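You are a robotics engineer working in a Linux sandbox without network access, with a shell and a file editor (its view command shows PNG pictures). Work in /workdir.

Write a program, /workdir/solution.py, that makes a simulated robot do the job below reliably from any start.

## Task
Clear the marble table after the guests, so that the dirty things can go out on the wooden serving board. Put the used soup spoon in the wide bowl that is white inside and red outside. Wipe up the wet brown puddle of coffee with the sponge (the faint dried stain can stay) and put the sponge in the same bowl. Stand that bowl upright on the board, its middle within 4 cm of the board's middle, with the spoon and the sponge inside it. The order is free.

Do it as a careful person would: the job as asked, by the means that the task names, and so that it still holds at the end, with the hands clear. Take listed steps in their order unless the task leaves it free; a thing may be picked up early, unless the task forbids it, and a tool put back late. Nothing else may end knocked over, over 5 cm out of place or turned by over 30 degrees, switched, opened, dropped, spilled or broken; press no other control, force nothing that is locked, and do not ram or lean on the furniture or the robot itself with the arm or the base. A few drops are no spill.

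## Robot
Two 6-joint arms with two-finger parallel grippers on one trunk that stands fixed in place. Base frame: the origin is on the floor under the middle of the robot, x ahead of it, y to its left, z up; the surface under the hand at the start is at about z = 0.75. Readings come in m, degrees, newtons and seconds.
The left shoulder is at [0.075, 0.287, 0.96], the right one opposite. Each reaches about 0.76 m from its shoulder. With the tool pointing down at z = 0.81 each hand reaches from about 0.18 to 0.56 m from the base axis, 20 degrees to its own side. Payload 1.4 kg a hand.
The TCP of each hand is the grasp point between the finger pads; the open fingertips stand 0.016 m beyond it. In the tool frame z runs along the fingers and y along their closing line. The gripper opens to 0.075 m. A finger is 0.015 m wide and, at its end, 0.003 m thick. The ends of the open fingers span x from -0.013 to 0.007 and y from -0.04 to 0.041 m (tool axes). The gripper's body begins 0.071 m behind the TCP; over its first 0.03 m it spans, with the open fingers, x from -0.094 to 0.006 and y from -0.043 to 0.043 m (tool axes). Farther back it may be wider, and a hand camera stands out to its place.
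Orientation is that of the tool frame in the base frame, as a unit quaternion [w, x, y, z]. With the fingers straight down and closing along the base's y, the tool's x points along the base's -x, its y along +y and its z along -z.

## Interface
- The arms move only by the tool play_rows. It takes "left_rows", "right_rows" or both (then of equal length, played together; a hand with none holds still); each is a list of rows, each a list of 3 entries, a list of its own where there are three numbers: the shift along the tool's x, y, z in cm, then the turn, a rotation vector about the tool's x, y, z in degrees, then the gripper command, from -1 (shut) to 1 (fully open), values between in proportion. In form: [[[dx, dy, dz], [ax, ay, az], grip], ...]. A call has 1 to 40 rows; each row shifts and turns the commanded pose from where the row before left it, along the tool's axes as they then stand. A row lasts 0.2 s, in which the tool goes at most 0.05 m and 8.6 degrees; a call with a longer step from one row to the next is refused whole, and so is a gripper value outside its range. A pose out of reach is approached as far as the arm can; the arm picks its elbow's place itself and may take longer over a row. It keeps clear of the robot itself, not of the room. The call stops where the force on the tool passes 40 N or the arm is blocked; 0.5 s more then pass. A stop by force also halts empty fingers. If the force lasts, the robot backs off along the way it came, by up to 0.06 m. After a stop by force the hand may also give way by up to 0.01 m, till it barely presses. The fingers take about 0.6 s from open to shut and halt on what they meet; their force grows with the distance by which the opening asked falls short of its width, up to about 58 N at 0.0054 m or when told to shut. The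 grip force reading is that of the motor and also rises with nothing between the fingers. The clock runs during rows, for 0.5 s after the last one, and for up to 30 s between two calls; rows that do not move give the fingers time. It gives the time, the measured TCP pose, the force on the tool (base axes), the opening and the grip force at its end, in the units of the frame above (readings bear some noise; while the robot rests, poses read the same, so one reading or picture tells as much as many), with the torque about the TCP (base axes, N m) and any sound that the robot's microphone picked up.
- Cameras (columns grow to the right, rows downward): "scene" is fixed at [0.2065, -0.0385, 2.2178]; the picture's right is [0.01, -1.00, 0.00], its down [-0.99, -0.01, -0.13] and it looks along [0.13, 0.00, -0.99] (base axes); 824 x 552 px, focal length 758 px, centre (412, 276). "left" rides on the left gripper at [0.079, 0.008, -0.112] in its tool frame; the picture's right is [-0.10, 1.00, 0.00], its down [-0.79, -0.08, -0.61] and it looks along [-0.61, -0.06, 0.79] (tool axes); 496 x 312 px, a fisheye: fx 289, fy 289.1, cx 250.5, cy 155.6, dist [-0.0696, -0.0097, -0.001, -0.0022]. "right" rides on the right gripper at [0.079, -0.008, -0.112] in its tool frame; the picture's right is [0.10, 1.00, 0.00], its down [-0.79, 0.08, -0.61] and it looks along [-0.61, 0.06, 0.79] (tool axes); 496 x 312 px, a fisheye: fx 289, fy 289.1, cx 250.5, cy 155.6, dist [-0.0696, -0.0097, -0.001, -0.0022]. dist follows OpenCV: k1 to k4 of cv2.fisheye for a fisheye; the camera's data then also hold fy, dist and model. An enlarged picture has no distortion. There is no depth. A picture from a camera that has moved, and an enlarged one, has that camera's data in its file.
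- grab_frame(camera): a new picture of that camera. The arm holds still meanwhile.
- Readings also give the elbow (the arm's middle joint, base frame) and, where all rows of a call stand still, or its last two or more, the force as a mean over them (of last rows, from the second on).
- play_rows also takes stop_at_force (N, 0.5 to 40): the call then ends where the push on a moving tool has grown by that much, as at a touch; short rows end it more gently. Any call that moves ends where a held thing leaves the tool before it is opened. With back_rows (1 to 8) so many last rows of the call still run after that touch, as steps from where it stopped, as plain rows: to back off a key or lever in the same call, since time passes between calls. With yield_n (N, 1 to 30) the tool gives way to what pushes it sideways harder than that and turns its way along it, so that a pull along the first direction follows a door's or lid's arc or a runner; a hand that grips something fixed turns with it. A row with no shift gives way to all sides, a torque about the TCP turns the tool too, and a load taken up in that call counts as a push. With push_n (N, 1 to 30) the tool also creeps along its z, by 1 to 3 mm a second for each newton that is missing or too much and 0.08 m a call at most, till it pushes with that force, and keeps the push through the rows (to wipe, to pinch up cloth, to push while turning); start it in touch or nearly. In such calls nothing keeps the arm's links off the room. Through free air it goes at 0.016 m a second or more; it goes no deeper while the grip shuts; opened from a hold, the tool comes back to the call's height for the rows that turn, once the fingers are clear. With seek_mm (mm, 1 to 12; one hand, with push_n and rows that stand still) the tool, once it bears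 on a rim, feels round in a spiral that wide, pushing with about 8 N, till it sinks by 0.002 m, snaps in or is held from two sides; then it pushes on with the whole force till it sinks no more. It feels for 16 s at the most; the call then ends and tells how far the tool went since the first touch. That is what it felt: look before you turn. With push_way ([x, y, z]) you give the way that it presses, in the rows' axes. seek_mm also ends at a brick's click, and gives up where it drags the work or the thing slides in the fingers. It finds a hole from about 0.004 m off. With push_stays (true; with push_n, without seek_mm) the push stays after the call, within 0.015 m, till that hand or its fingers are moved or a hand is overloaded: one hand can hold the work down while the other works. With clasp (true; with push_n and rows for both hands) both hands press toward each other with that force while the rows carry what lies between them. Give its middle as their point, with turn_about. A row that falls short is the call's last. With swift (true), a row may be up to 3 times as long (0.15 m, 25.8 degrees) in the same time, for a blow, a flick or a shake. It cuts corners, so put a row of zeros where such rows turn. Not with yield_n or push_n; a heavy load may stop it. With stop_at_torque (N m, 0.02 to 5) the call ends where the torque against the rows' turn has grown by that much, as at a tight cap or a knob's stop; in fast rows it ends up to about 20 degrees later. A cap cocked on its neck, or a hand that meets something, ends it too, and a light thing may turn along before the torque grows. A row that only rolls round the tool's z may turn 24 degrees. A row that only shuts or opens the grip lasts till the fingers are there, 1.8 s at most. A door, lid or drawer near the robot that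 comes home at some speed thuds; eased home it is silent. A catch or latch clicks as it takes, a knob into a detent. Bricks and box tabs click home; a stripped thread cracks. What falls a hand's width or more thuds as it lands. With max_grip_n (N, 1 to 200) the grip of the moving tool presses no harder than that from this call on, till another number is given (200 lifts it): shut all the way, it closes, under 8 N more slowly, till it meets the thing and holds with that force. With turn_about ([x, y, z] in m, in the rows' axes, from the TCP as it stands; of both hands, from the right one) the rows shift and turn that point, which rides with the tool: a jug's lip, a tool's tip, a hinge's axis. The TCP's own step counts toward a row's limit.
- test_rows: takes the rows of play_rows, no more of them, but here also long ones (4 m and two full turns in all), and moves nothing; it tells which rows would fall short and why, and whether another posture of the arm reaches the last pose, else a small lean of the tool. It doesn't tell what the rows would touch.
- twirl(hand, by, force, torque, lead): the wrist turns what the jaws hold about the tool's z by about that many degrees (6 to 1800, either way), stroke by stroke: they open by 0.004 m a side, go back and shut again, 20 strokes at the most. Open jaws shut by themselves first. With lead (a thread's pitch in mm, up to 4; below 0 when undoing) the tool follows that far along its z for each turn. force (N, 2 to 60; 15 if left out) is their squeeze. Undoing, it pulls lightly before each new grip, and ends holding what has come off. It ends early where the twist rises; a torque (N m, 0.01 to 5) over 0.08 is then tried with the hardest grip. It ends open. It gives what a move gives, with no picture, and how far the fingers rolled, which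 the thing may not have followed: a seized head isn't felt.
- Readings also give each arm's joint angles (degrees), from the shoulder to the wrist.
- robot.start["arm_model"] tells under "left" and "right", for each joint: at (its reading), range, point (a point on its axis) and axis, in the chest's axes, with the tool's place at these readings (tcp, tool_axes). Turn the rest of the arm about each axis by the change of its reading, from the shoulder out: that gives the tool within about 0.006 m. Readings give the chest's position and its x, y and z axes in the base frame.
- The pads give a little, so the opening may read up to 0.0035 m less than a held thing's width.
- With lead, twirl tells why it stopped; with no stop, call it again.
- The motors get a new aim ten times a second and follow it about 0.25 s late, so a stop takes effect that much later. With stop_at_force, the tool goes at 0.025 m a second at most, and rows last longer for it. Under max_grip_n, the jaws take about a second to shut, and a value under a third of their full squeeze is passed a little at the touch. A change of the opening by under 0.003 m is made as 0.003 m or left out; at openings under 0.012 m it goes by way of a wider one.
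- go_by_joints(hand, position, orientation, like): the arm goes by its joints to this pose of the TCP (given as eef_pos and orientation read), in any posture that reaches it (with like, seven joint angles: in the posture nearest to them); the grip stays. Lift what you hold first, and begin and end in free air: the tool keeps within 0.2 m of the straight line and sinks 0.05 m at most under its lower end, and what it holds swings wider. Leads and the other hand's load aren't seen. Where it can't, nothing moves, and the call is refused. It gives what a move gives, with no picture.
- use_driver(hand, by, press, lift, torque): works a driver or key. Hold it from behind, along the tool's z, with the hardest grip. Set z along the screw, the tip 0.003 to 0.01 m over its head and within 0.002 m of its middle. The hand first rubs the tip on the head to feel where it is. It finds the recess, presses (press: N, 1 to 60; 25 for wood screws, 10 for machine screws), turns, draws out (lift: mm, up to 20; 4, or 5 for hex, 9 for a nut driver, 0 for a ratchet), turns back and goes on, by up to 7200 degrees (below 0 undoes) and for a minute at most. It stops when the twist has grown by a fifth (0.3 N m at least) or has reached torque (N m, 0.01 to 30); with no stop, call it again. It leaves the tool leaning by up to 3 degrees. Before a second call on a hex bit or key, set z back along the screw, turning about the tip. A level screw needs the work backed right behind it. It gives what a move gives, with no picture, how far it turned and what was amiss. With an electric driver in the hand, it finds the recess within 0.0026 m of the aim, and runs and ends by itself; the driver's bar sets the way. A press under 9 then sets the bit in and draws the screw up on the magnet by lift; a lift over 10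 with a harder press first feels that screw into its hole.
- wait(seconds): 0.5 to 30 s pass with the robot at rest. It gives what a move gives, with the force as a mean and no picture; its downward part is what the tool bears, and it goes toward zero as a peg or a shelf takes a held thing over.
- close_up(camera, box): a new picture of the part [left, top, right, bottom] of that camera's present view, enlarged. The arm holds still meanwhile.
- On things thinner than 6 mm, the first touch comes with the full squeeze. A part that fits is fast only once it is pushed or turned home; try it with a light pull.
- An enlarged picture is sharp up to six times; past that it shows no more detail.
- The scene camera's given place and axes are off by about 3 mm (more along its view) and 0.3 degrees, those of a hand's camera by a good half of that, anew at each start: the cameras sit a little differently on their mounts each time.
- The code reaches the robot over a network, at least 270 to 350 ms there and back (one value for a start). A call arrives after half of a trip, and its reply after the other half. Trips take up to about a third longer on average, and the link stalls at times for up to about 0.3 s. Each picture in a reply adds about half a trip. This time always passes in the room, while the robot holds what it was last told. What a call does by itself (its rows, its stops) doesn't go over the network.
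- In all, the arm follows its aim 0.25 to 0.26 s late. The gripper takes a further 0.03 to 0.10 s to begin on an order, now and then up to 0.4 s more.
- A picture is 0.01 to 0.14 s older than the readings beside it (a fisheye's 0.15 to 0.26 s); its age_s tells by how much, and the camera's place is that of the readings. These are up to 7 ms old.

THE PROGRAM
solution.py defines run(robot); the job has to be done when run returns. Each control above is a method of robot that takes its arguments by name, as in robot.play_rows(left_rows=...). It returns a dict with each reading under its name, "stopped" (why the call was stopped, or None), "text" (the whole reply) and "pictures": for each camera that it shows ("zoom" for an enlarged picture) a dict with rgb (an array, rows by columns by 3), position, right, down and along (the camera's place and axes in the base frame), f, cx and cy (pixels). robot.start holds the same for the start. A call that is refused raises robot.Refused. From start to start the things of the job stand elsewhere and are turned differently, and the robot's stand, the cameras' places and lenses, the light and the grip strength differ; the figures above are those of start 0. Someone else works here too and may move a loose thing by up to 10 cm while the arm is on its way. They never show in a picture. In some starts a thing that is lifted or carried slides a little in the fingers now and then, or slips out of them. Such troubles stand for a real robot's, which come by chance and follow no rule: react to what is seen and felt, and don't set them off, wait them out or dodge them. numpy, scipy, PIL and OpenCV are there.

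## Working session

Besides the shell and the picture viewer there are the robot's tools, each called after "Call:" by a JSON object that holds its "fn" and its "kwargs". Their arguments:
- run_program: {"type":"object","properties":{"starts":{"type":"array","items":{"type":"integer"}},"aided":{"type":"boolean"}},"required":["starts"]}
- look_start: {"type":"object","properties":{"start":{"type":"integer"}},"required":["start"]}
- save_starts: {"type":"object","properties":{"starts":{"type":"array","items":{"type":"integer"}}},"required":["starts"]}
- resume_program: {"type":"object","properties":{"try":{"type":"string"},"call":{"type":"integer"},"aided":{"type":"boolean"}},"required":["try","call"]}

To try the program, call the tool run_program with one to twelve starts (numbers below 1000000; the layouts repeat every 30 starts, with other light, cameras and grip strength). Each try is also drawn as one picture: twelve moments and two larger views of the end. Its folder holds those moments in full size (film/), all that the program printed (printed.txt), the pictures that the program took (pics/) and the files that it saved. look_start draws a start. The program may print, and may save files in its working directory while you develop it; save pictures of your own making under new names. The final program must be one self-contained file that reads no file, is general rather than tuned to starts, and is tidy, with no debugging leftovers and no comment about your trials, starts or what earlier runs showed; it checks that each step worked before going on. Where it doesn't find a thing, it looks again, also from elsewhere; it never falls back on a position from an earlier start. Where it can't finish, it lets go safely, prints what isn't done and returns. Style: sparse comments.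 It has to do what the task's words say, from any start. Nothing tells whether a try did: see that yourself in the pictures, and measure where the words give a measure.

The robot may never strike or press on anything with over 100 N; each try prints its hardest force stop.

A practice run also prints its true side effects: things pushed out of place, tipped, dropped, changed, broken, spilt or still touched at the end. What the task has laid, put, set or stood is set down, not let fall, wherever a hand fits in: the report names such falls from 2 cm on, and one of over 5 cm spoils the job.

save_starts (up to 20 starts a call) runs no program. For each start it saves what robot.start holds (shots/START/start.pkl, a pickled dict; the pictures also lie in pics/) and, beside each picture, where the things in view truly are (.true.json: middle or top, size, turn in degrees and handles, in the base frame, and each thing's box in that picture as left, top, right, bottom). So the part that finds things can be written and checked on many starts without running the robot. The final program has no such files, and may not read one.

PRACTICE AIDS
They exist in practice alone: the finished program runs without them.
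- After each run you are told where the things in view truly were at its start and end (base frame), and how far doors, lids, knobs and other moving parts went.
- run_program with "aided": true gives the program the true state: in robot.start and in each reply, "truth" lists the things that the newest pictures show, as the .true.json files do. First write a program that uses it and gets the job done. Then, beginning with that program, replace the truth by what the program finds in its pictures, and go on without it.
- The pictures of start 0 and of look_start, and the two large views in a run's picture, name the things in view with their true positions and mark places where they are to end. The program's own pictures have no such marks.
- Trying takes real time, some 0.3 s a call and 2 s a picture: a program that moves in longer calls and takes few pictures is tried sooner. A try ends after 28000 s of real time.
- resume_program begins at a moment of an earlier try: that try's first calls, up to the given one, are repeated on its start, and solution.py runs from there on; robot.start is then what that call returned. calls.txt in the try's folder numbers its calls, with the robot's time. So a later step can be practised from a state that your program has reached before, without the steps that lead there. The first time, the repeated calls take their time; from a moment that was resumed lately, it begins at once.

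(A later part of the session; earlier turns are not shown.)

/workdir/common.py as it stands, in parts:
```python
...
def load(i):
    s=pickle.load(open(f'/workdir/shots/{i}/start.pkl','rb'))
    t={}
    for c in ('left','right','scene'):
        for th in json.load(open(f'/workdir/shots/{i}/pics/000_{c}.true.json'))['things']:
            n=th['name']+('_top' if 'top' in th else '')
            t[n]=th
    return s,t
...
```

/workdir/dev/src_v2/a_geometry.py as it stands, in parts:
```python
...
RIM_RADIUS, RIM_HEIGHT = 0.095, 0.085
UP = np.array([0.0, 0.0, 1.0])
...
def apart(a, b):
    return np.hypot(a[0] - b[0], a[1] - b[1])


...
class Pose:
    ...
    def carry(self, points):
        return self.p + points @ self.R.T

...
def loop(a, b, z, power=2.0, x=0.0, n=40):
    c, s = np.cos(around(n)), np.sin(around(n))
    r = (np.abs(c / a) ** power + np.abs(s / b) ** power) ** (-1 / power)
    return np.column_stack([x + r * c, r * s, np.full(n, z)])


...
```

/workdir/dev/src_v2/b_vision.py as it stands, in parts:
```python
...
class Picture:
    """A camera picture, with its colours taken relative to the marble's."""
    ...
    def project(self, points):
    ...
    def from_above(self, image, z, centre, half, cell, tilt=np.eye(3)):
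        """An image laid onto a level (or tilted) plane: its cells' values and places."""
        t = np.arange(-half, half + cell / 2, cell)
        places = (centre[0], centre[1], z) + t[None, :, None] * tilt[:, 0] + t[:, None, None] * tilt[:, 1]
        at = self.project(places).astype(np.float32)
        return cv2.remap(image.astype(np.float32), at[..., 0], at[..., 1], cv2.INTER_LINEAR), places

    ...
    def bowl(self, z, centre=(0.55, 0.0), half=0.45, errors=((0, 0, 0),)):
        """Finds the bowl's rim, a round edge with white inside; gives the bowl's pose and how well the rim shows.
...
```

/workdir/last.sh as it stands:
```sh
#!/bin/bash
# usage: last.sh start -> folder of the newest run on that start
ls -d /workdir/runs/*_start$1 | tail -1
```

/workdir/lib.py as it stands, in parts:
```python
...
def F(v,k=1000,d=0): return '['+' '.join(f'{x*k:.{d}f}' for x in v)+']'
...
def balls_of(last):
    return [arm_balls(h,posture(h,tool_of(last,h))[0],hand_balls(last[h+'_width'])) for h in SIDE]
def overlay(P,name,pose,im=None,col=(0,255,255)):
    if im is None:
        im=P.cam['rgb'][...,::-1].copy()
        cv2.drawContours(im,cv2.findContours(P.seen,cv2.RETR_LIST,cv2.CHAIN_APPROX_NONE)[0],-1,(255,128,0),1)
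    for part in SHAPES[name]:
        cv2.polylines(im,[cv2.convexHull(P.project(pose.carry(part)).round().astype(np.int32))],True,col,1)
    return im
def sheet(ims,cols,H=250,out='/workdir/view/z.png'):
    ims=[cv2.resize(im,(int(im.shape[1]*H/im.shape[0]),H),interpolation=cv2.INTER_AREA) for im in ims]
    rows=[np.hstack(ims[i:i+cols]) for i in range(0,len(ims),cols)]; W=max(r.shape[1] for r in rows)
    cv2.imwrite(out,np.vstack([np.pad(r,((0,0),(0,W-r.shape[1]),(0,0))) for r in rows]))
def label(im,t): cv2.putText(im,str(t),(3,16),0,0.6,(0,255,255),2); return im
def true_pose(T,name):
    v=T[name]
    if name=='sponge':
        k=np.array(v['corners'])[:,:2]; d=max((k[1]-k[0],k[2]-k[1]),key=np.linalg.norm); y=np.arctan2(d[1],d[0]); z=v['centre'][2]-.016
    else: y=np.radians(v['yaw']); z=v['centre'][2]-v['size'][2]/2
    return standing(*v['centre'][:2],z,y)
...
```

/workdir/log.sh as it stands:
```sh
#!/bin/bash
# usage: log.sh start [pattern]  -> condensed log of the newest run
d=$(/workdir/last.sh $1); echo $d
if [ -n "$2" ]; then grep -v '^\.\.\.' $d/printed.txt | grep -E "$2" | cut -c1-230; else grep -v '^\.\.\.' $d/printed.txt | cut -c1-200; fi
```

Call:
{"fn": "run_program", "kwargs": {"starts": [8,13,14,18,31,33,36,37,40,42,43,46], "aided": true}}

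```text
start 8: the program ran to its end; ended at 273 s after 152 calls; force stops 0; side effects: none; picture: runs/020_start8/film.png
truly, at the start (base frame, m): soup spoon middle [0.398, 0.005, 0.759], turned -89.0 degrees; noodle bowl middle [0.576, -0.019, 0.792], turned 88.0 degrees; sponge middle [0.618, 0.199, 0.766]; wooden serving board top [0.52, -0.247, 0.768], turned 171.0 degrees; wooden serving board middle [0.52, -0.247, 0.759], turned 171.0 degrees
truly, at the end (base frame, m): soup spoon middle [0.564, -0.242, 0.828], turned -159.0 degrees; noodle bowl middle [0.526, -0.264, 0.81], turned 58.0 degrees; sponge middle [0.511, -0.264, 0.831]
...............................................................................................................................................................................................................................................................................................................................................................................................................................................................................................................................................................................................................................................................................................................................................................................................................................................................................................................................................................................................................................................................................................................................................................................................................................................................................................................................................................................................................................................................................................................................................................................................................................................................................................................................................................................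....................................................................................................................................................................................................................................................................................................................................................................................................................................................................................................................................................................................................................................................................................................................................................................................................................

start 13: the program ran to its end; ended at 263 s after 144 calls; force stops 0; side effects: none; picture: runs/020_start13/film.png
truly, at the start (base frame, m): soup spoon middle [0.381, 0.059, 0.759], turned 165.0 degrees; noodle bowl middle [0.602, -0.002, 0.792], turned -7.0 degrees; sponge middle [0.597, 0.299, 0.766]; wooden serving board top [0.448, -0.256, 0.768], turned -172.0 degrees; wooden serving board middle [0.448, -0.256, 0.759], turned -172.0 degrees
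truly, at the end (base frame, m): soup spoon middle [0.449, -0.188, 0.833], turned -82.0 degrees; noodle bowl middle [0.448, -0.248, 0.81], turned -17.0 degrees; sponge middle [0.438, -0.266, 0.82]; wooden serving board top [0.448, -0.256, 0.768], turned -172.0 degrees; wooden serving board middle [0.448, -0.256, 0.759], turned -172.0 degrees
......................................................................................................................................................................................................................................................................................................................................................................................................................................................................................................................................................................................................................................................................................................................................................................................................................................................................................................................................................................................................................................................................................................................................................................................................................................................................................................................................................................................................................................................................................................................................................................................................................................................................................................................................................................................................................................................................................................................................................................................................................................................................................................................................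.............................................................................................................................................................................................................................................................................................................................................................................................................................................................

start 14: the program ran to its end; ended at 256 s after 138 calls; force stops 0; side effects: sponge was let fall 3 cm into its place; picture: runs/020_start14/film.png
truly, at the start (base frame, m): soup spoon middle [0.305, 0.029, 0.759], turned -87.0 degrees; noodle bowl middle [0.54, -0.07, 0.792], turned 180.0 degrees; sponge middle [0.553, 0.216, 0.766]; wooden serving board top [0.534, -0.349, 0.768], turned -17.0 degrees; wooden serving board middle [0.534, -0.349, 0.759], turned -17.0 degrees
truly, at the end (base frame, m): soup spoon middle [0.561, -0.277, 0.832], turned -119.0 degrees; noodle bowl middle [0.532, -0.329, 0.81], turned 153.0 degrees; sponge middle [0.526, -0.331, 0.827]; wooden serving board middle [0.534, -0.349, 0.759], turned -17.0 degrees
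................................................................................................................................................................................................................................................................................................................................................................................................................................................................................................................................................................................................................................................................................................................................................................................................................................................................................................................................................................................................................................................................................................................................................................................................................................................................................................................................................................................................................................................................................................................................................................................................................................................................................................................................................................................................................................................................................................................................................................................................................................................................................................................................................................................................................................................................................................................................................................................................................................................................................................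...................................................................................................

start 18: the program ran to its end; ended at 253 s after 143 calls; force stops 0; side effects: none; picture: runs/020_start18/film.png
truly, at the start (base frame, m): soup spoon middle [0.321, -0.042, 0.759], turned -171.0 degrees; noodle bowl middle [0.554, 0.004, 0.792], turned 100.0 degrees; sponge middle [0.533, 0.185, 0.766]; wooden serving board top [0.575, -0.236, 0.768], turned 12.0 degrees; wooden serving board middle [0.575, -0.236, 0.759], turned 12.0 degrees
truly, at the end (base frame, m): soup spoon middle [0.622, -0.181, 0.831], turned -141.0 degrees; noodle bowl middle [0.594, -0.231, 0.81], turned 71.0 degrees; sponge middle [0.595, -0.239, 0.823]; wooden serving board top [0.575, -0.237, 0.768], turned 12.0 degrees
........................................................................................................................................................................................................................................................................................................................................................................................................................................................................................................................................................................................................................................................................................................................................................................................................................................................................................................................................................................................................................................................................................................................................................................................................................................................................................................................................................................................................................................................................................................................................................................................................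...........................................................................................................................................................................................................................................................................................................................................................................................................................................................................................................................................................................................................................................................................................................................................................................................................................................................................................................................................................................................

start 31: the program ran to its end; ended at 285 s after 158 calls; force stops 0; side effects: none; picture: runs/020_start31/film.png
truly, at the start (base frame, m): soup spoon middle [0.352, 0.027, 0.759], turned -54.0 degrees; noodle bowl middle [0.628, 0.006, 0.792], turned 126.0 degrees; sponge middle [0.688, 0.264, 0.766]; wooden serving board top [0.446, -0.249, 0.768], turned 2.0 degrees; wooden serving board middle [0.446, -0.249, 0.759], turned 2.0 degrees
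truly, at the end (base frame, m): soup spoon middle [0.497, -0.246, 0.832], turned 177.0 degrees; noodle bowl middle [0.438, -0.244, 0.81], turned 116.0 degrees; sponge middle [0.427, -0.25, 0.825]; wooden serving board middle [0.446, -0.249, 0.759], turned 2.0 degrees
.................................................................................................................................................................................................................................................................................................................................................................................................................................................................................................................................................................................................................................................................................................................................................................................................................................................................................................................................................................................................................................................................................................................................................................................................................................................................................................................................................................................................................................................................................................................................................................................................................................................................................................................................................................................................................................................................................................................................................................................................................................................................................................................................................................................................................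..................................................................................................................................................................................................................................................................................................................................................................................

start 33: the program ran to its end; ended at 277 s after 151 calls; force stops 0; side effects: none; picture: runs/020_start33/film.png
truly, at the start (base frame, m): soup spoon middle [0.36, 0.072, 0.759], turned 55.0 degrees; noodle bowl middle [0.579, 0.045, 0.792], turned -2.0 degrees; sponge middle [0.582, 0.217, 0.766]; wooden serving board top [0.417, -0.249, 0.768], turned 18.0 degrees; wooden serving board middle [0.417, -0.249, 0.759], turned 18.0 degrees
truly, at the end (base frame, m): soup spoon middle [0.429, -0.309, 0.832], turned 113.0 degrees; noodle bowl middle [0.409, -0.252, 0.81], turned -13.0 degrees; sponge middle [0.401, -0.251, 0.827]; wooden serving board middle [0.417, -0.249, 0.759], turned 18.0 degrees
...........................................................................................................................................................................................................................................................................................................................................................................................................................................................................................................................................................................................................................................................................................................................................................................................................................................................................................................................................................................................................................................................................................................................................................................................................................................................................................................................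........................................................................................................................................................................................................................................................................................................................................................................................................................................................................................................................................................................................................................................................................................................................................................................................................................................................................................................................................................................................................................................................................................................................................................................................................................................................................

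start 36: the program ran to its end; ended at 316 s after 176 calls; force stops 0; side effects: none; picture: runs/020_start36/film.png
truly, at the start (base frame, m): soup spoon middle [0.339, -0.037, 0.759], turned -57.0 degrees; noodle bowl middle [0.499, 0.084, 0.792], turned -45.0 degrees; sponge middle [0.525, 0.309, 0.766]; wooden serving board top [0.624, -0.172, 0.768], turned 43.0 degrees
truly, at the end (base frame, m): soup spoon middle [0.633, -0.217, 0.832], turned 123.0 degrees; noodle bowl middle [0.606, -0.165, 0.81], turned -78.0 degrees; sponge middle [0.609, -0.152, 0.826]
.............................................................................................................................................................................................................................................................................................................................................................................................................................................................................................................................................................................................................................................................................................................................................................................................................................................................................................................................................................................................................................................................................................................................................................................................................................................................................................................................................................................................................................................................................................................................................................................................................................................................................................................................................................................................................................................................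......................................................................................................................................................................................................................................................................................................................................................................................................................................................................................................................................................................................................................................................................................................................................

start 37: the program ran to its end; ended at 287 s after 166 calls; force stops 0; side effects: none; picture: runs/020_start37/film.png
truly, at the start (base frame, m): soup spoon middle [0.411, 0.025, 0.759], turned 90.0 degrees; noodle bowl middle [0.553, 0.024, 0.792], turned -8.0 degrees; sponge middle [0.533, 0.215, 0.766]; wooden serving board top [0.414, -0.205, 0.768], turned 171.0 degrees; wooden serving board middle [0.414, -0.205, 0.759], turned 171.0 degrees
truly, at the end (base frame, m): soup spoon middle [0.434, -0.152, 0.831], turned -94.0 degrees; noodle bowl middle [0.41, -0.204, 0.81], turned -26.0 degrees; sponge middle [0.405, -0.209, 0.823]; wooden serving board top [0.414, -0.205, 0.768], turned 171.0 degrees; wooden serving board middle [0.414, -0.205, 0.759], turned 171.0 degrees
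................................................................................................................................................................................................................................................................................................................................................................................................................................................................................................................................................................................................................................................................................................................................................................................................................................................................................................................................................................................................................................................................................................................................................................................................................................................................................................................................................................................................................................................................................................................................................................................................................................................................................................................................................................................................................................................................................................................................................................................................................................................................................................................................................................................................................................................................................................................................................................................................................................................................................................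...................................................................................................

start 40: the program ran to its end; ended at 312 s after 179 calls; force stops 0; side effects: none; picture: runs/020_start40/film.png
truly, at the start (base frame, m): soup spoon middle [0.358, 0.082, 0.759], turned 44.0 degrees; noodle bowl middle [0.497, -0.087, 0.792], turned -144.0 degrees; sponge middle [0.699, -0.035, 0.766]; wooden serving board top [0.408, -0.333, 0.768], turned -33.0 degrees; wooden serving board middle [0.408, -0.333, 0.759], turned -33.0 degrees
truly, at the end (base frame, m): soup spoon middle [0.424, -0.391, 0.836], turned 113.0 degrees; noodle bowl middle [0.4, -0.328, 0.81], turned -176.0 degrees; sponge middle [0.392, -0.322, 0.824]; wooden serving board middle [0.408, -0.333, 0.759], turned -33.0 degrees
...................................................................................................................................................................................................................................................................................................................................................................................................................................................................................................................................................................................................................................................................................................................................................................................................................................................................................................................................................................................................................................................................................................................................................................................................................................................................................................................................................................................................................................................................................................................................................................................................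................................................................................................................................................................................................................................................................................................................................................................................................................................................................................................................................................................................................................................................................................................................................................................................................................................................................................................................................................................................................

start 42: the program ran to its end; ended at 445 s after 243 calls; force stops 0; side effects: noodle bowl tipped; picture: runs/020_start42/film.png
truly, at the start (base frame, m): soup spoon middle [0.399, -0.092, 0.759], turned -64.0 degrees; noodle bowl middle [0.545, 0.028, 0.792], turned 44.0 degrees; sponge middle [0.476, 0.289, 0.766]; wooden serving board top [0.73, -0.114, 0.768], turned -125.0 degrees
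truly, at the end (base frame, m): soup spoon middle [0.733, -0.14, 0.794], turned 31.0 degrees; noodle bowl middle [0.798, -0.103, 0.821], turned 36.0 degrees; sponge middle [0.741, -0.093, 0.818]; wooden serving board top [0.754, -0.125, 0.768], turned -127.0 degrees
..................................................................................................................................................................................................................................................................................................................................................................................................................................................................................................................................................................................................................................................................................................................................................................................................................................................................................................................................................................................................................................................................................................................................................................................................................................................................................................................................................................................................................................................................................................................................................................................................................................................................................................................................................................................................................................................................................................................................................................................................................................................................................................................................................................................................................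.................................................................................................................................................................................................................................................................................................................................................................................

start 43: the program ran to its end; ended at 272 s after 152 calls; force stops 0; side effects: none; picture: runs/020_start43/film.png
truly, at the start (base frame, m): soup spoon middle [0.381, 0.059, 0.759], turned 165.0 degrees; noodle bowl middle [0.602, -0.002, 0.792], turned -7.0 degrees; sponge middle [0.597, 0.299, 0.766]; wooden serving board top [0.448, -0.256, 0.768], turned -172.0 degrees; wooden serving board middle [0.448, -0.256, 0.759], turned -172.0 degrees
truly, at the end (base frame, m): soup spoon middle [0.503, -0.212, 0.836], turned -148.0 degrees; noodle bowl middle [0.451, -0.255, 0.81], turned -35.0 degrees; sponge middle [0.441, -0.255, 0.822]; wooden serving board top [0.448, -0.256, 0.768], turned -172.0 degrees; wooden serving board middle [0.448, -0.256, 0.759], turned -172.0 degrees
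................................................................................................................................................................................................................................................................................................................................................................................................................................................................................................................................................................................................................................................................................................................................................................................................................................................................................................................................................................................................................................................................................................................................................................................................................................................................................................................................................................................................................................................................................................................................................................................................................................................................................................................................................................................................................................................................................................................................................................................................................................................................................................................................................................................................................................................................................................................................................................................................................................................................................................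...................................................................................................

start 46: the program ran to its end; ended at 278 s after 155 calls; force stops 0; side effects: none; picture: runs/020_start46/film.png
truly, at the start (base frame, m): soup spoon middle [0.366, 0.041, 0.759], turned 124.0 degrees; noodle bowl middle [0.555, 0.038, 0.792], turned 177.0 degrees; sponge middle [0.742, 0.23, 0.766]; wooden serving board top [0.547, -0.239, 0.768], turned 149.0 degrees; wooden serving board middle [0.547, -0.239, 0.759], turned 149.0 degrees
truly, at the end (base frame, m): soup spoon middle [0.61, -0.225, 0.834], turned -176.0 degrees; noodle bowl middle [0.545, -0.237, 0.81], turned 147.0 degrees; sponge middle [0.542, -0.238, 0.822]
...............................................................................................................................................................................................................................................................................................................................................................................................................................................................................................................................................................................................................................................................................................................................................................................................................................................................................................................................................................................................................................................................................................................................................................................................................................................................................................................................................................................................................................................................................................................................................................................................................................................................................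....................................................................................................................................................................................................................................................................................................................................................................................................................................................................................................................................................................................................................................................................................................................................................................................................................................................................................................................
```

```bash
cd /workdir; ./log.sh 42 | awk '/plan_bowl/{f=1} f' | grep -v touch_down | cut -c1-160 | head -90; ./log.sh 14 | tail -26 | cut -c1-140
```

```text
-- plan_bowl  ease 0.94 right 0.2s 
#166 312s r travel<approach p[414 -43 898] err[0 -1 -2] rot[-0.4 0.1 -0.2] F[0 -2 5] w36.1 g0 
#167 313s r line<approach p[428 -35 874] err[-0 -2 -2] rot[-0.5 0.2 -0.1] F[-3 -2 1] w36.1 g0 
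#168 pic right sight
   found [573 45 757] yaw 0 shift [33 23] sure 0.46
the bowl is not where it was
#169 315s r jaws<recover p[430 -33 875] err[2 0 -0] rot[-0.0 -0.3 -0.2] F[-2 -2 1] w66.1 g0 
#170 317s r recover<run p[400 -50 946] err[1 1 2] rot[0.2 -0.4 -0.2] F[0 1 -3] w66.1 g0 
#171 321s r travel<park p[199 -448 1000] err[-1 2 0] rot[0.0 -0.3 0.2] F[-2 3 -3] w66.1 g0 
#172 pic scene survey
#173 pic zoom look_into_bowl
#174 pic zoom survey
== survey {'bowl': ('[540 22 750]', 0), 'board': ('[725 -120 750]', 55), 'spoon': ('[595 8 808]', 166), 'sponge': ('[537 17 795]', 120)} in {'spoon', 'sponge'} 
   bowl:1.41 board:0.97 bowl:1.32 handle:0.22 sponge:1.00 edge:1.00 
-- plan_bowl  ease 0.94 right 0.2s 
#175 327s r travel<approach p[415 -42 899] err[1 -0 -1] rot[-0.4 -0.1 -0.1] F[3 -1 2] w36.1 g0 
#176 328s r line<approach p[430 -35 875] err[2 -1 -0] rot[-0.4 0.1 -0.3] F[-0 1 1] w36.1 g0 
#177 pic right sight
   found [573 45 757] yaw 0 shift [33 23] sure 0.46
#178 331s r line<approach p[470 -4 859] err[-4 -3 -4] rot[-0.8 1.0 0.3] F[-7 -5 0] w36.4 g0 
#179 pic right sight spoon[617 9 820]t47y155
   found [559 32 756] yaw -0 shift [-14 -16] sure 0.42
#180 334s r line<approach p[461 -15 858] err[3 4 2] rot[1.1 -0.9 0.0] F[6 5 -2] w36.1 g0 
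#181 pic right sight bowl[546 27 792]t0y46
   found [541 35 765] yaw 0 shift [-16 6] sure 0.47
#182 336s r line<approach p[439 -12 866] err[-0 1 -0] rot[0.0 -0.3 0.2] F[7 3 -3] w36.1 g0 
#183 pic right sight
   found [540 37 766] yaw 0 shift [2 2] sure 0.50
#184 339s r line<place_bowl p[466 5 820] err[-2 -1 3] rot[-0.1 0.0 0.1] F[-2 -2 1] w36.1 g0 
#185 340s r jaws<close_on p[473 10 827] err[4 3 9] rot[1.0 -1.1 -0.3] F[-2 -0 2] w11.8 g51 
#186 342s r bear<place_bowl p[477 12 832] err[9 6 14] rot[1.6 -2.5 -0.3] F[-2 -2 -3] w11.2 g51 
#187 344s r line<carry_to p[465 5 861] err[-3 -1 -3] rot[-0.3 0.7 -0.3] F[1 -1 -9] w11.2 g51 
#188 346s r line<carry_to p[504 -18 868] err[1 0 4] rot[0.1 -0.2 0.6] F[-6 -3 -5] w13.2 g51 
#189 347s r line<carry_to p[540 -44 879] err[0 -1 3] rot[-0.1 -0.3 0.2] F[-6 -2 -6] w13.2 g52 
#190 349s r line<carry_to p[576 -70 879] err[1 -2 3] rot[-0.2 -0.4 0.0] F[-8 -2 -6] w13.2 g51 
#191 350s r line<carry_to p[600 -78 885] err[-12 15 9] rot[1.8 1.2 3.1] F[-14 -1 -5] w13.4 g51 
#192 352s r line<carry_to p[639 -98 893] err[-8 19 15] rot[2.7 0.1 3.8] F[-12 -1 -4] w13.7 g51 
#193 pic scene board_is_gone spoon[795 -115 820]t26y171 bowl[714 -103 820]t22y39 sponge[720 -106 825]top0.851 board[754 -125 759]t0y-127
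   board gone False
#194 355s r line<place_bowl p[666 -112 883] err[18 5 42] rot[1.9 -6.3 0.9] F[3 0 3] w13.7 g51 
#195 357s r place_bowl<run p[654 -115 851] err[7 2 15] rot[1.0 -2.4 0.7] F[2 -0 5] w12.3 g51 
#196 359s r jaws<let_go p[655 -116 852] err[0 0 0] rot[0.0 0.0 0.0] F[-1 0 0] w36.1 g0 the right arm fell short (out of reach)
the right arm fell short (out of reach)
#197 360s r jaws<recover p[655 -116 852] err[0 0 0] rot[0.0 0.0 0.0] F[0 0 -0] w66.1 g0 
#198 362s r recover<run p[610 -130 893] err[-10 -5 -27] rot[0.1 0.2 -0.3] F[8 2 -0] w66.1 g0 
#199 366s r travel<park p[188 -452 975] err[-12 -2 -25] rot[0.2 0.2 -0.1] F[2 -1 0] w66.1 g0 
#200 pic scene survey spoon[815 -106 839]t47y170 bowl[740 -98 810]t0y37 sponge[743 -101 817]top0.84
#201 pic zoom look_into_bowl
#202 pic zoom survey
== survey {'bowl': ('[736 -102 768]', 0), 'board': ('[751 -132 750]', 51), 'spoon': ('[792 -110 826]', 172), 'sponge': ('[738 -104 813]', 101)} in {'spoon', 'sp
   bowl:1.31 board:0.59 bowl:1.36 handle:0.30 sponge:1.00 edge:0.99 
-- plan_bowl  ease 0.59 right 0.1s 
#203 372s r travel<approach p[595 -93 915] err[1 1 -3] rot[-0.1 0.2 -0.1] F[-9 -5 -1] w36.1 g0 
#204 373s r line<approach p[610 -93 889] err[-2 1 -4] rot[-0.3 0.3 -0.3] F[-8 -3 1] w36.1 g0 
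#205 pic right sight
   found [785 -103 773] yaw 0 shift [49 -1] sure 0.66
#206 377s r line<approach p[677 -96 883] err[-1 -1 1] rot[0.3 -0.2 0.3] F[-14 -4 0] w36.1 g0 
#207 pic right sight bowl[740 -98 810]t0y36
   found [765 -107 777] yaw 0 shift [-22 -4] sure 0.52
#208 379s r line<approach p[662 -100 886] err[4 2 0] rot[0.1 -0.4 0.3] F[11 4 1] w36.1 g0 
#209 pic right sight spoon[814 -106 839]t47y170 bowl[739 -98 810]t0y37 sponge[742 -101 817]top0.84
   found [760 -109 775] yaw -0 shift [-8 1] sure 0.51
#210 381s r line<approach p[657 -104 887] err[9 2 10] rot[0.9 -2.5 -0.3] F[10 4 1] w36.1 g0 
#211 pic right sight spoon[810 -102 839]t47y172 bowl[735 -97 811]t0y39 sponge[737 -100 817]top0.84
   found [748 -102 775] yaw 0 shift [-9 12] sure 0.52
#212 384s r line<approach p[635 -97 870] err[1 -3 -2] rot[-0.2 0.2 -0.6] F[8 3 1] w36.1 g0 
#213 pic right sight spoon[783 -114 861]t59y160 bowl[722 -101 818]t15y35 sponge[720 -105 825]top0.857
   found [772 -105 786] yaw 0 shift [28 -2] sure 0.28
#214 387s r line<place_bowl p[691 -90 854] err[0 4 20] rot[0.2 -1.4 0.9] F[-13 -4 4] w36.1 g0 
#215 388s r jaws<close_on p[685 -93 838] err[-6 1 4] rot[-0.3 1.1 0.8] F[-6 -1 2] w0.0 g39 
the fingers missed the bowl
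#216 390s r recover<run p[645 -96 892] err[-12 -2 -11] rot[-1.0 2.9 0.6] F[6 1 -0] w0.0 g39 
#217 394s r travel<park p[198 -449 1002] err[-2 1 2] rot[-0.3 0.5 -0.1] F[3 -2 2] w0.0 g38 
#218 pic scene survey spoon[800 -127 837]t44y155 bowl[733 -103 810]t0y30 sponge[738 -109 816]top0.856
#219 pic zoom look_into_bowl
#220 pic zoom survey
== survey {'bowl': ('[730 -108 768]', 0), 'board': ('[750 -133 750]', 51), 'spoon': ('[782 -129 826]', 158), 'sponge': ('[738 -110 813]', 87)} in {'spoon', 'spo
   bowl:1.32 board:0.60 bowl:1.31 handle:0.36 sponge:0.99 edge:0.99 
-- plan_bowl  ease 0.62 right 0.1s 
#221 400s r travel<approach p[585 -98 917] err[-4 2 -1] rot[-0.3 0.0 0.0] F[-3 -2 -1] w36.1 g0 
#222 402s r line<approach p[602 -100 891] err[-4 -1 -2] rot[-0.1 0.4 -0.0] F[-10 -3 -1] w36.1 g0 
#223 pic right sight
   found [775 -107 774] yaw 0 shift [45 1] sure 0.65
#224 405s r line<approach p[664 -94 887] err[-4 4 5] rot[0.0 0.4 1.0] F[-14 -3 1] w36.1 g1 
#225 pic right sight spoon[813 -129 837]t44y152 bowl[748 -102 810]t0y27 sponge[752 -108 816]top0.856
   found [788 -105 768] yaw 0 shift [10 2] sure 0.54
#226 408s r line<place_bowl p[720 -86 851] err[8 8 28] rot[2.7 -5.3 0.3] F[-2 0 2] w36.1 g0 
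#227 410s r jaws<close_on p[709 -95 819] err[0 0 0] rot[0.0 0.0 0.0] F[-2 -1 1] w0.0 g39 the right arm fell short (stopped in row 1 (right hand): the held thing
the right arm fell short (stopped in row 1 (right hand): the held thing left the tool; the commanded pose is now the measured one)
#228 412s r recover<run p[672 -96 887] err[-2 -0 -0] rot[-0.1 0.3 -0.3] F[11 3 0] w0.0 g39 
#120 pic scene bowl_is_gone sponge[528 -342 886]top0.907
   found [534 -330 768] yaw 0 shift [-2 0] sure 0.54
#121 pic right sight
   found [542 -328 768] yaw 0 shift [6 2] sure 0.62
#122 226s r line<lower_into_bowl p[534 -335 890] err[-1 2 -3] rot[-0.2 0.5 0.2] F[6 -1 2] w29.5 g7 
#123 pic right sight sponge[530 -339 863]top0.884
   found [541 -325 768] yaw 0 shift [1 3] sure 0.70
#124 228s r line<set_down p[533 -333 887] err[-1 0 1] rot[0.1 -0.1 -0.3] F[4 -0 0] w29.5 g7 
#125 229s r line<touch_down p[534 -333 873] err[-0 0 -1] rot[0.1 -0.5 -0.0] F[3 0 0] w29.5 g6 
#126 231s r line<touch_down p[535 -333 869] err[1 1 1] rot[0.1 -0.6 -0.1] F[9 -1 1] w29.5 g8 
#127 232s r line<touch_down p[533 -333 864] err[-1 0 2] rot[0.1 -0.5 -0.0] F[-9 0 -1] w29.5 g7 
#128 233s r line<touch_down p[535 -333 862] err[1 0 7] rot[0.0 -0.9 -0.0] F[-0 -0 2] w29.5 g7 
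#129 235s r line<touch_down p[535 -333 859] err[1 1 9] rot[0.1 -1.1 -0.0] F[-1 0 2] w26.8 g8 
#130 236s r line<set_down p[537 -332 876] err[3 1 9] rot[0.3 -1.1 -0.0] F[2 -0 -1] w26.8 g8 
#131 238s r jaws<let_go p[539 -332 879] err[5 2 11] rot[0.2 -1.6 -0.0] F[3 0 0] w74.9 g0 
#132 240s r line<set_down p[535 -333 901] err[1 1 4] rot[0.2 -0.7 -0.0] F[5 -0 -2] w74.9 g0 
#133 242s r line<set_down p[564 -333 966] err[30 1 9] rot[0.4 -8.0 0.1] F[-15 -1 -7] w74.9 g0 
#134 247s r jaws<set_down p[566 -332 966] err[32 2 8] rot[0.3 -8.2 -0.0] F[-5 0 -3] w0.0 g0 
#135 254s r travel<park p[202 -449 1000] err[1 1 0] rot[-0.6 0.3 -0.1] F[4 -2 1] w0.0 g0 
#136 pic scene survey sponge[526 -331 827]top0.858
#137 pic zoom look_into_bowl
#138 pic zoom survey
== survey {'bowl': ('[536 -330 768]', 0), 'board': ('[535 -351 750]', 163), 'spoon': ('[564 -281 826]', -120), 'sponge': ('[533 -330 813]', 
   bowl:1.37 board:0.70 bowl:1.24 handle:0.46 sponge:0.99 edge:0.99 
All done.
```

View /workdir/runs/020_start42/film.png

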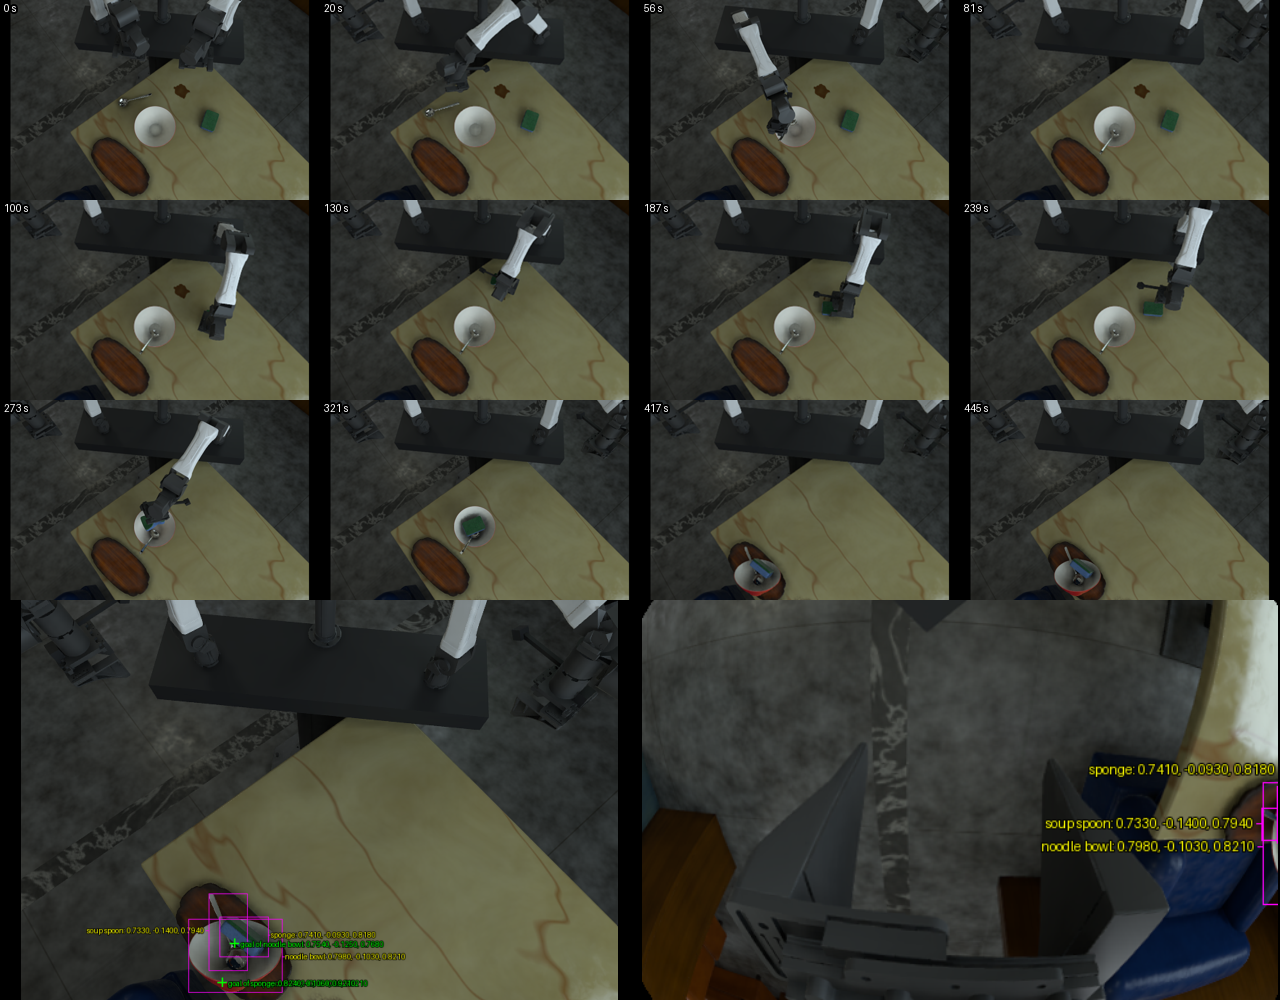

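```bash
cd /workdir && for d in runs/01[578]_* runs/020_*; do echo -n "${d:5}: "; grep -E 'close_on.*g[45][0-9]|carry_to|board_is_gone' $d/printed.txt | awk '/board_is_gone/{match($0,/bowl\[[^]]*\]t[0-9]+/); print substr($0,RSTART,RLENGTH); exit} /carry_to/{match($0,/ w[0-9.]+/); printf "%s ", substr($0,RSTART+2,RLENGTH-2)}'; done; python3 - <<'EOF'
from lib import *
frs={f['n']:f for f in pickle.load(open('runs/020_start42/frames.pkl','rb'))}
ERR=list(product((-.1,-.05,0,.05,.1),(-.1,-.05,0,.05,.1),(-.016,-.008,0,.008,.016)))
ims=[]
for n in (177,179,181,183,205,207,209,223):
    f=frs[n]; P=Picture(f['cam'],balls_of(f['last'])); b=Pose(*f['things']['bowl']); p,s=P.bowl(b.p[2],b.p,.055,ERR)
    print(n,F(p.carry(RIM_HEIGHT*UP)),F(p.R[:2,2],57),round(s,2),F(true_pose(f['truth'],'bowl').p) if 'bowl' in f['truth'] else '')
    ims.append(label(overlay(P,'bowl',p,overlay(P,'bowl',true_pose(f['truth'],'bowl') if 'bowl' in f['truth'] else b,col=(0,0,255))),n))
sheet(ims,4,250)
EOF
```

```text
015_start1: 10.8 10.8 10.8 10.8 10.8 10.8 10.8 10.8 bowl[438 -243 837]t4
015_start12: 10.8 10.8 10.8 10.8 10.8 10.8 bowl[710 -92 824]t10
015_start19: 10.6 10.6 10.6 10.6 10.6 10.6 10.6 10.6 bowl[376 -183 833]t13
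017_start0: 10.4 10.4 10.4 10.4 10.4 10.4 bowl[508 -222 833]t6
017_start1: 10.6 10.6 10.6 11.1 10.9 10.9 10.9 10.9 bowl[433 -245 833]t9
017_start10: 10.4 10.4 10.4 10.4 10.4 10.4 10.6 bowl[403 -335 831]t7
017_start12: 017_start16: 10.6 10.6 10.6 10.6 10.6 10.6 10.6 bowl[548 -243 831]t6
017_start9: 10.6 10.6 10.6 10.6 10.6 10.6 10.6 bowl[390 -252 835]t6
018_start11: 10.4 10.2 10.2 10.2 10.2 10.2 10.2 bowl[519 -252 835]t7
018_start12: 11.1 11.1 10.8 10.8 10.8 10.8 10.8 10.8 bowl[727 -99 832]t8
018_start13: 9.8 9.8 10.1 10.9 10.9 10.9 10.9 bowl[436 -242 830]t12
018_start14: 12.4 12.1 12.1 12.1 12.1 12.1 12.1 bowl[528 -331 817]t12
018_start15: 10.5 10.5 10.5 10.5 10.5 10.5 10.5 bowl[545 -195 834]t5
018_start17: 10.8 10.8 10.8 10.8 10.8 10.8 10.8 bowl[377 -214 830]t2
018_start2: 10.3 10.3 10.3 10.3 10.5 10.5 10.8 bowl[517 -256 825]t12
018_start3: 10.2 10.2 10.2 10.2 10.2 10.2 10.2 10.2 bowl[411 -255 839]t7
018_start4: 10.8 20.4 11.3 11.3 11.3 11.3 11.3 11.3 bowl[516 -296 821]t8
018_start5: 10.3 10.3 10.3 10.3 10.3 10.3 10.3 bowl[544 -202 835]t9
018_start6: 11.0 11.0 11.0 11.0 11.0 11.0 11.0 11.0 11.0 bowl[615 -168 833]t7
018_start8: 12.0 12.0 12.0 12.0 12.0 12.0 bowl[515 -248 835]t2
020_start13: 9.8 9.8 9.8 9.8 9.8 9.8 10.1 bowl[433 -241 827]t12
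020_start14: 11.0 11.0 11.0 11.0 11.0 11.0 11.0 bowl[529 -326 829]t8
020_start18: 12.0 11.9 11.9 11.9 11.9 11.9 bowl[574 -231 815]t9
020_start31: 10.1 10.1 10.1 10.1 10.1 10.1 10.1 10.1 bowl[438 -241 840]t6
020_start33: 10.5 10.5 10.5 10.5 10.5 10.5 10.5 10.5 10.5 bowl[400 -247 832]t10
020_start36: 9.9 9.9 9.9 9.9 9.9 9.9 9.9 bowl[599 -156 833]t13
020_start37: 11.4 11.4 11.4 11.4 11.4 11.4 11.4 bowl[401 -208 830]t6
020_start40: 10.4 10.4 10.4 10.4 10.4 10.4 10.4 bowl[398 -332 835]t5
020_start42: 11.2 13.2 13.2 13.2 13.4 13.7 bowl[714 -103 820]t22
020_start43: 10.1 10.1 10.1 10.1 10.3 10.3 10.6 bowl[441 -260 832]t8
020_start46: 11.3 11.3 11.3 11.3 11.3 11.3 11.3 bowl[543 -238 833]t6
020_start8: 10.8 10.8 10.8 10.8 10.8 10.8 10.8 bowl[512 -268 822]t3
177 [573 49 842] [0 3] 0.46 [545 26 750]
179 [547 31 844] [-3 -3] 0.53 [545 26 750]
181 [553 27 844] [-3 -3] 0.49 [546 27 750]
183 [549 35 844] [-3 -3] 0.51 [546 27 750]
205 [789 -103 858] [3 0] 0.66 [740 -98 768]
207 [739 -103 861] [-6 -3] 0.59 [740 -98 768]
209 [735 -91 869] [-3 0] 0.59 [739 -98 768]
223 [779 -107 859] [3 0] 0.65 [733 -103 768]
```

View /workdir/view/z.png

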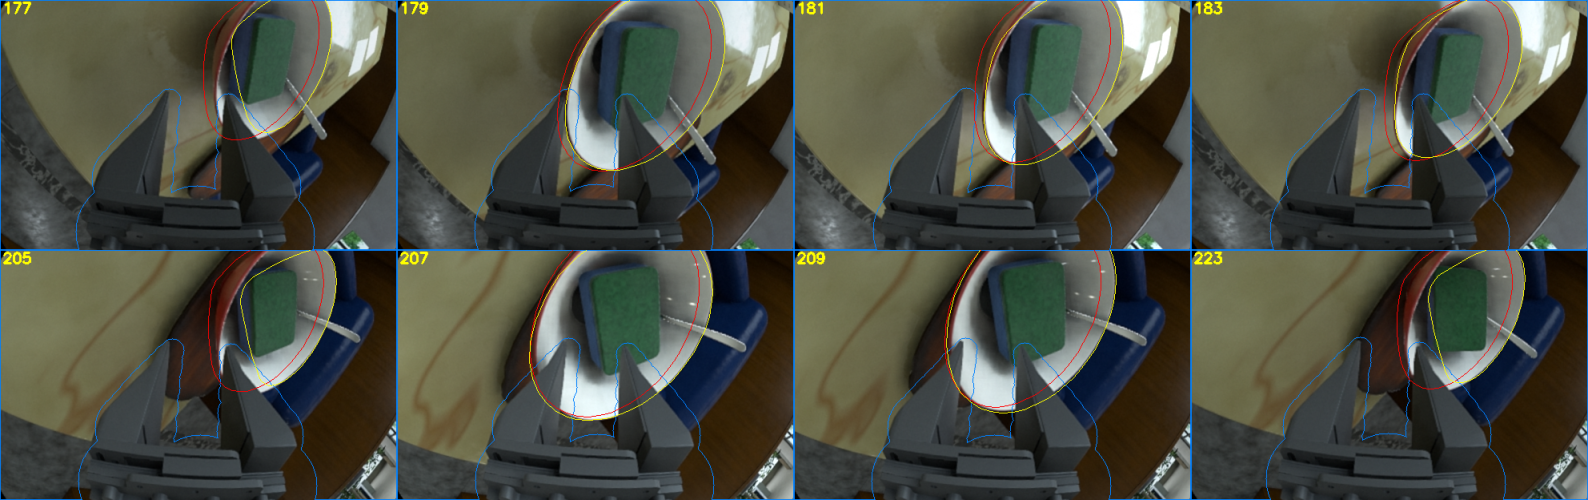

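```bash
cd /workdir && python3 - <<'EOF'
from lib import *
frs={f['n']:f for f in pickle.load(open('runs/020_start42/frames.pkl','rb'))}
ims=[]
for n in (177,205,223):
    f=frs[n]; P=Picture(f['cam'],balls_of(f['last'])); b=Pose(*f['things']['bowl'])
    R=[]
    for e in product(np.arange(-.125,.13,.025),np.arange(-.125,.13,.025),np.arange(-.016,.03,.008)):
        p,s=P.bowl(b.p[2],b.p,.055,[e]); R.append((s/(1-6*(e[0]**2+e[1]**2)-200*e[2]**2),e,p))
    R.sort(key=lambda r:-r[0])
    for s,e,p in R[:3]+[r for r in R if apart(r[2].carry(RIM_HEIGHT*UP),b.p)<.022][:3]: print(n,round(s,2),F(e,1,3),F(p.carry(RIM_HEIGHT*UP)-b.p))
    p=[r for r in R if apart(r[2].carry(RIM_HEIGHT*UP),b.p)<.022][0][2]
    im=cv2.resize(f['cam']['rgb'][...,::-1],None,fx=2,fy=2)
    for q,c in ((p,(0,255,0)),(R[0][2],(0,255,255))):
        for u in P.project(q.carry(loop(.0935,.0935,RIM_HEIGHT,n=60))): cv2.circle(im,(int(2*u[0]),int(2*u[1])),2,c,-1)
    ims.append(im[:420,400:])
    ims.append(np.clip(P.from_above(f['cam']['rgb'][...,::-1]*P.seen[...,None],p.carry(RIM_HEIGHT*UP)[2],p.carry(RIM_HEIGHT*UP),.14,.001,p.R)[0],0,255).astype(np.uint8))
sheet(ims,4,330)
EOF
```

```text
177 0.51 [0.025 -0.025 0.016] [-1 9 101]
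177 0.5 [0.025 -0.075 0.008] [9 11 94]
177 0.48 [-0.025 0.025 0.008] [39 23 91]
177 0.51 [0.025 -0.025 0.016] [-1 9 101]
177 0.5 [0.025 -0.075 0.008] [9 11 94]
177 0.48 [0.050 -0.025 0.016] [-1 5 101]
205 0.69 [-0.000 0.025 0.008] [43 1 92]
205 0.68 [0.025 -0.050 0.016] [-1 7 101]
205 0.68 [-0.000 0.050 0.008] [53 -1 90]
205 0.68 [0.025 -0.050 0.016] [-1 7 101]
205 0.67 [0.050 -0.050 0.016] [-1 3 101]
205 0.64 [-0.000 -0.050 0.016] [-1 11 101]
223 0.67 [-0.000 0.050 0.008] [49 1 91]
223 0.66 [0.025 0.050 0.008] [51 -3 90]
223 0.66 [0.050 -0.050 0.016] [-3 5 101]
223 0.66 [0.050 -0.050 0.016] [-3 5 101]
223 0.65 [0.025 -0.050 0.016] [-3 7 101]
223 0.63 [-0.000 -0.075 0.008] [11 7 94]
```

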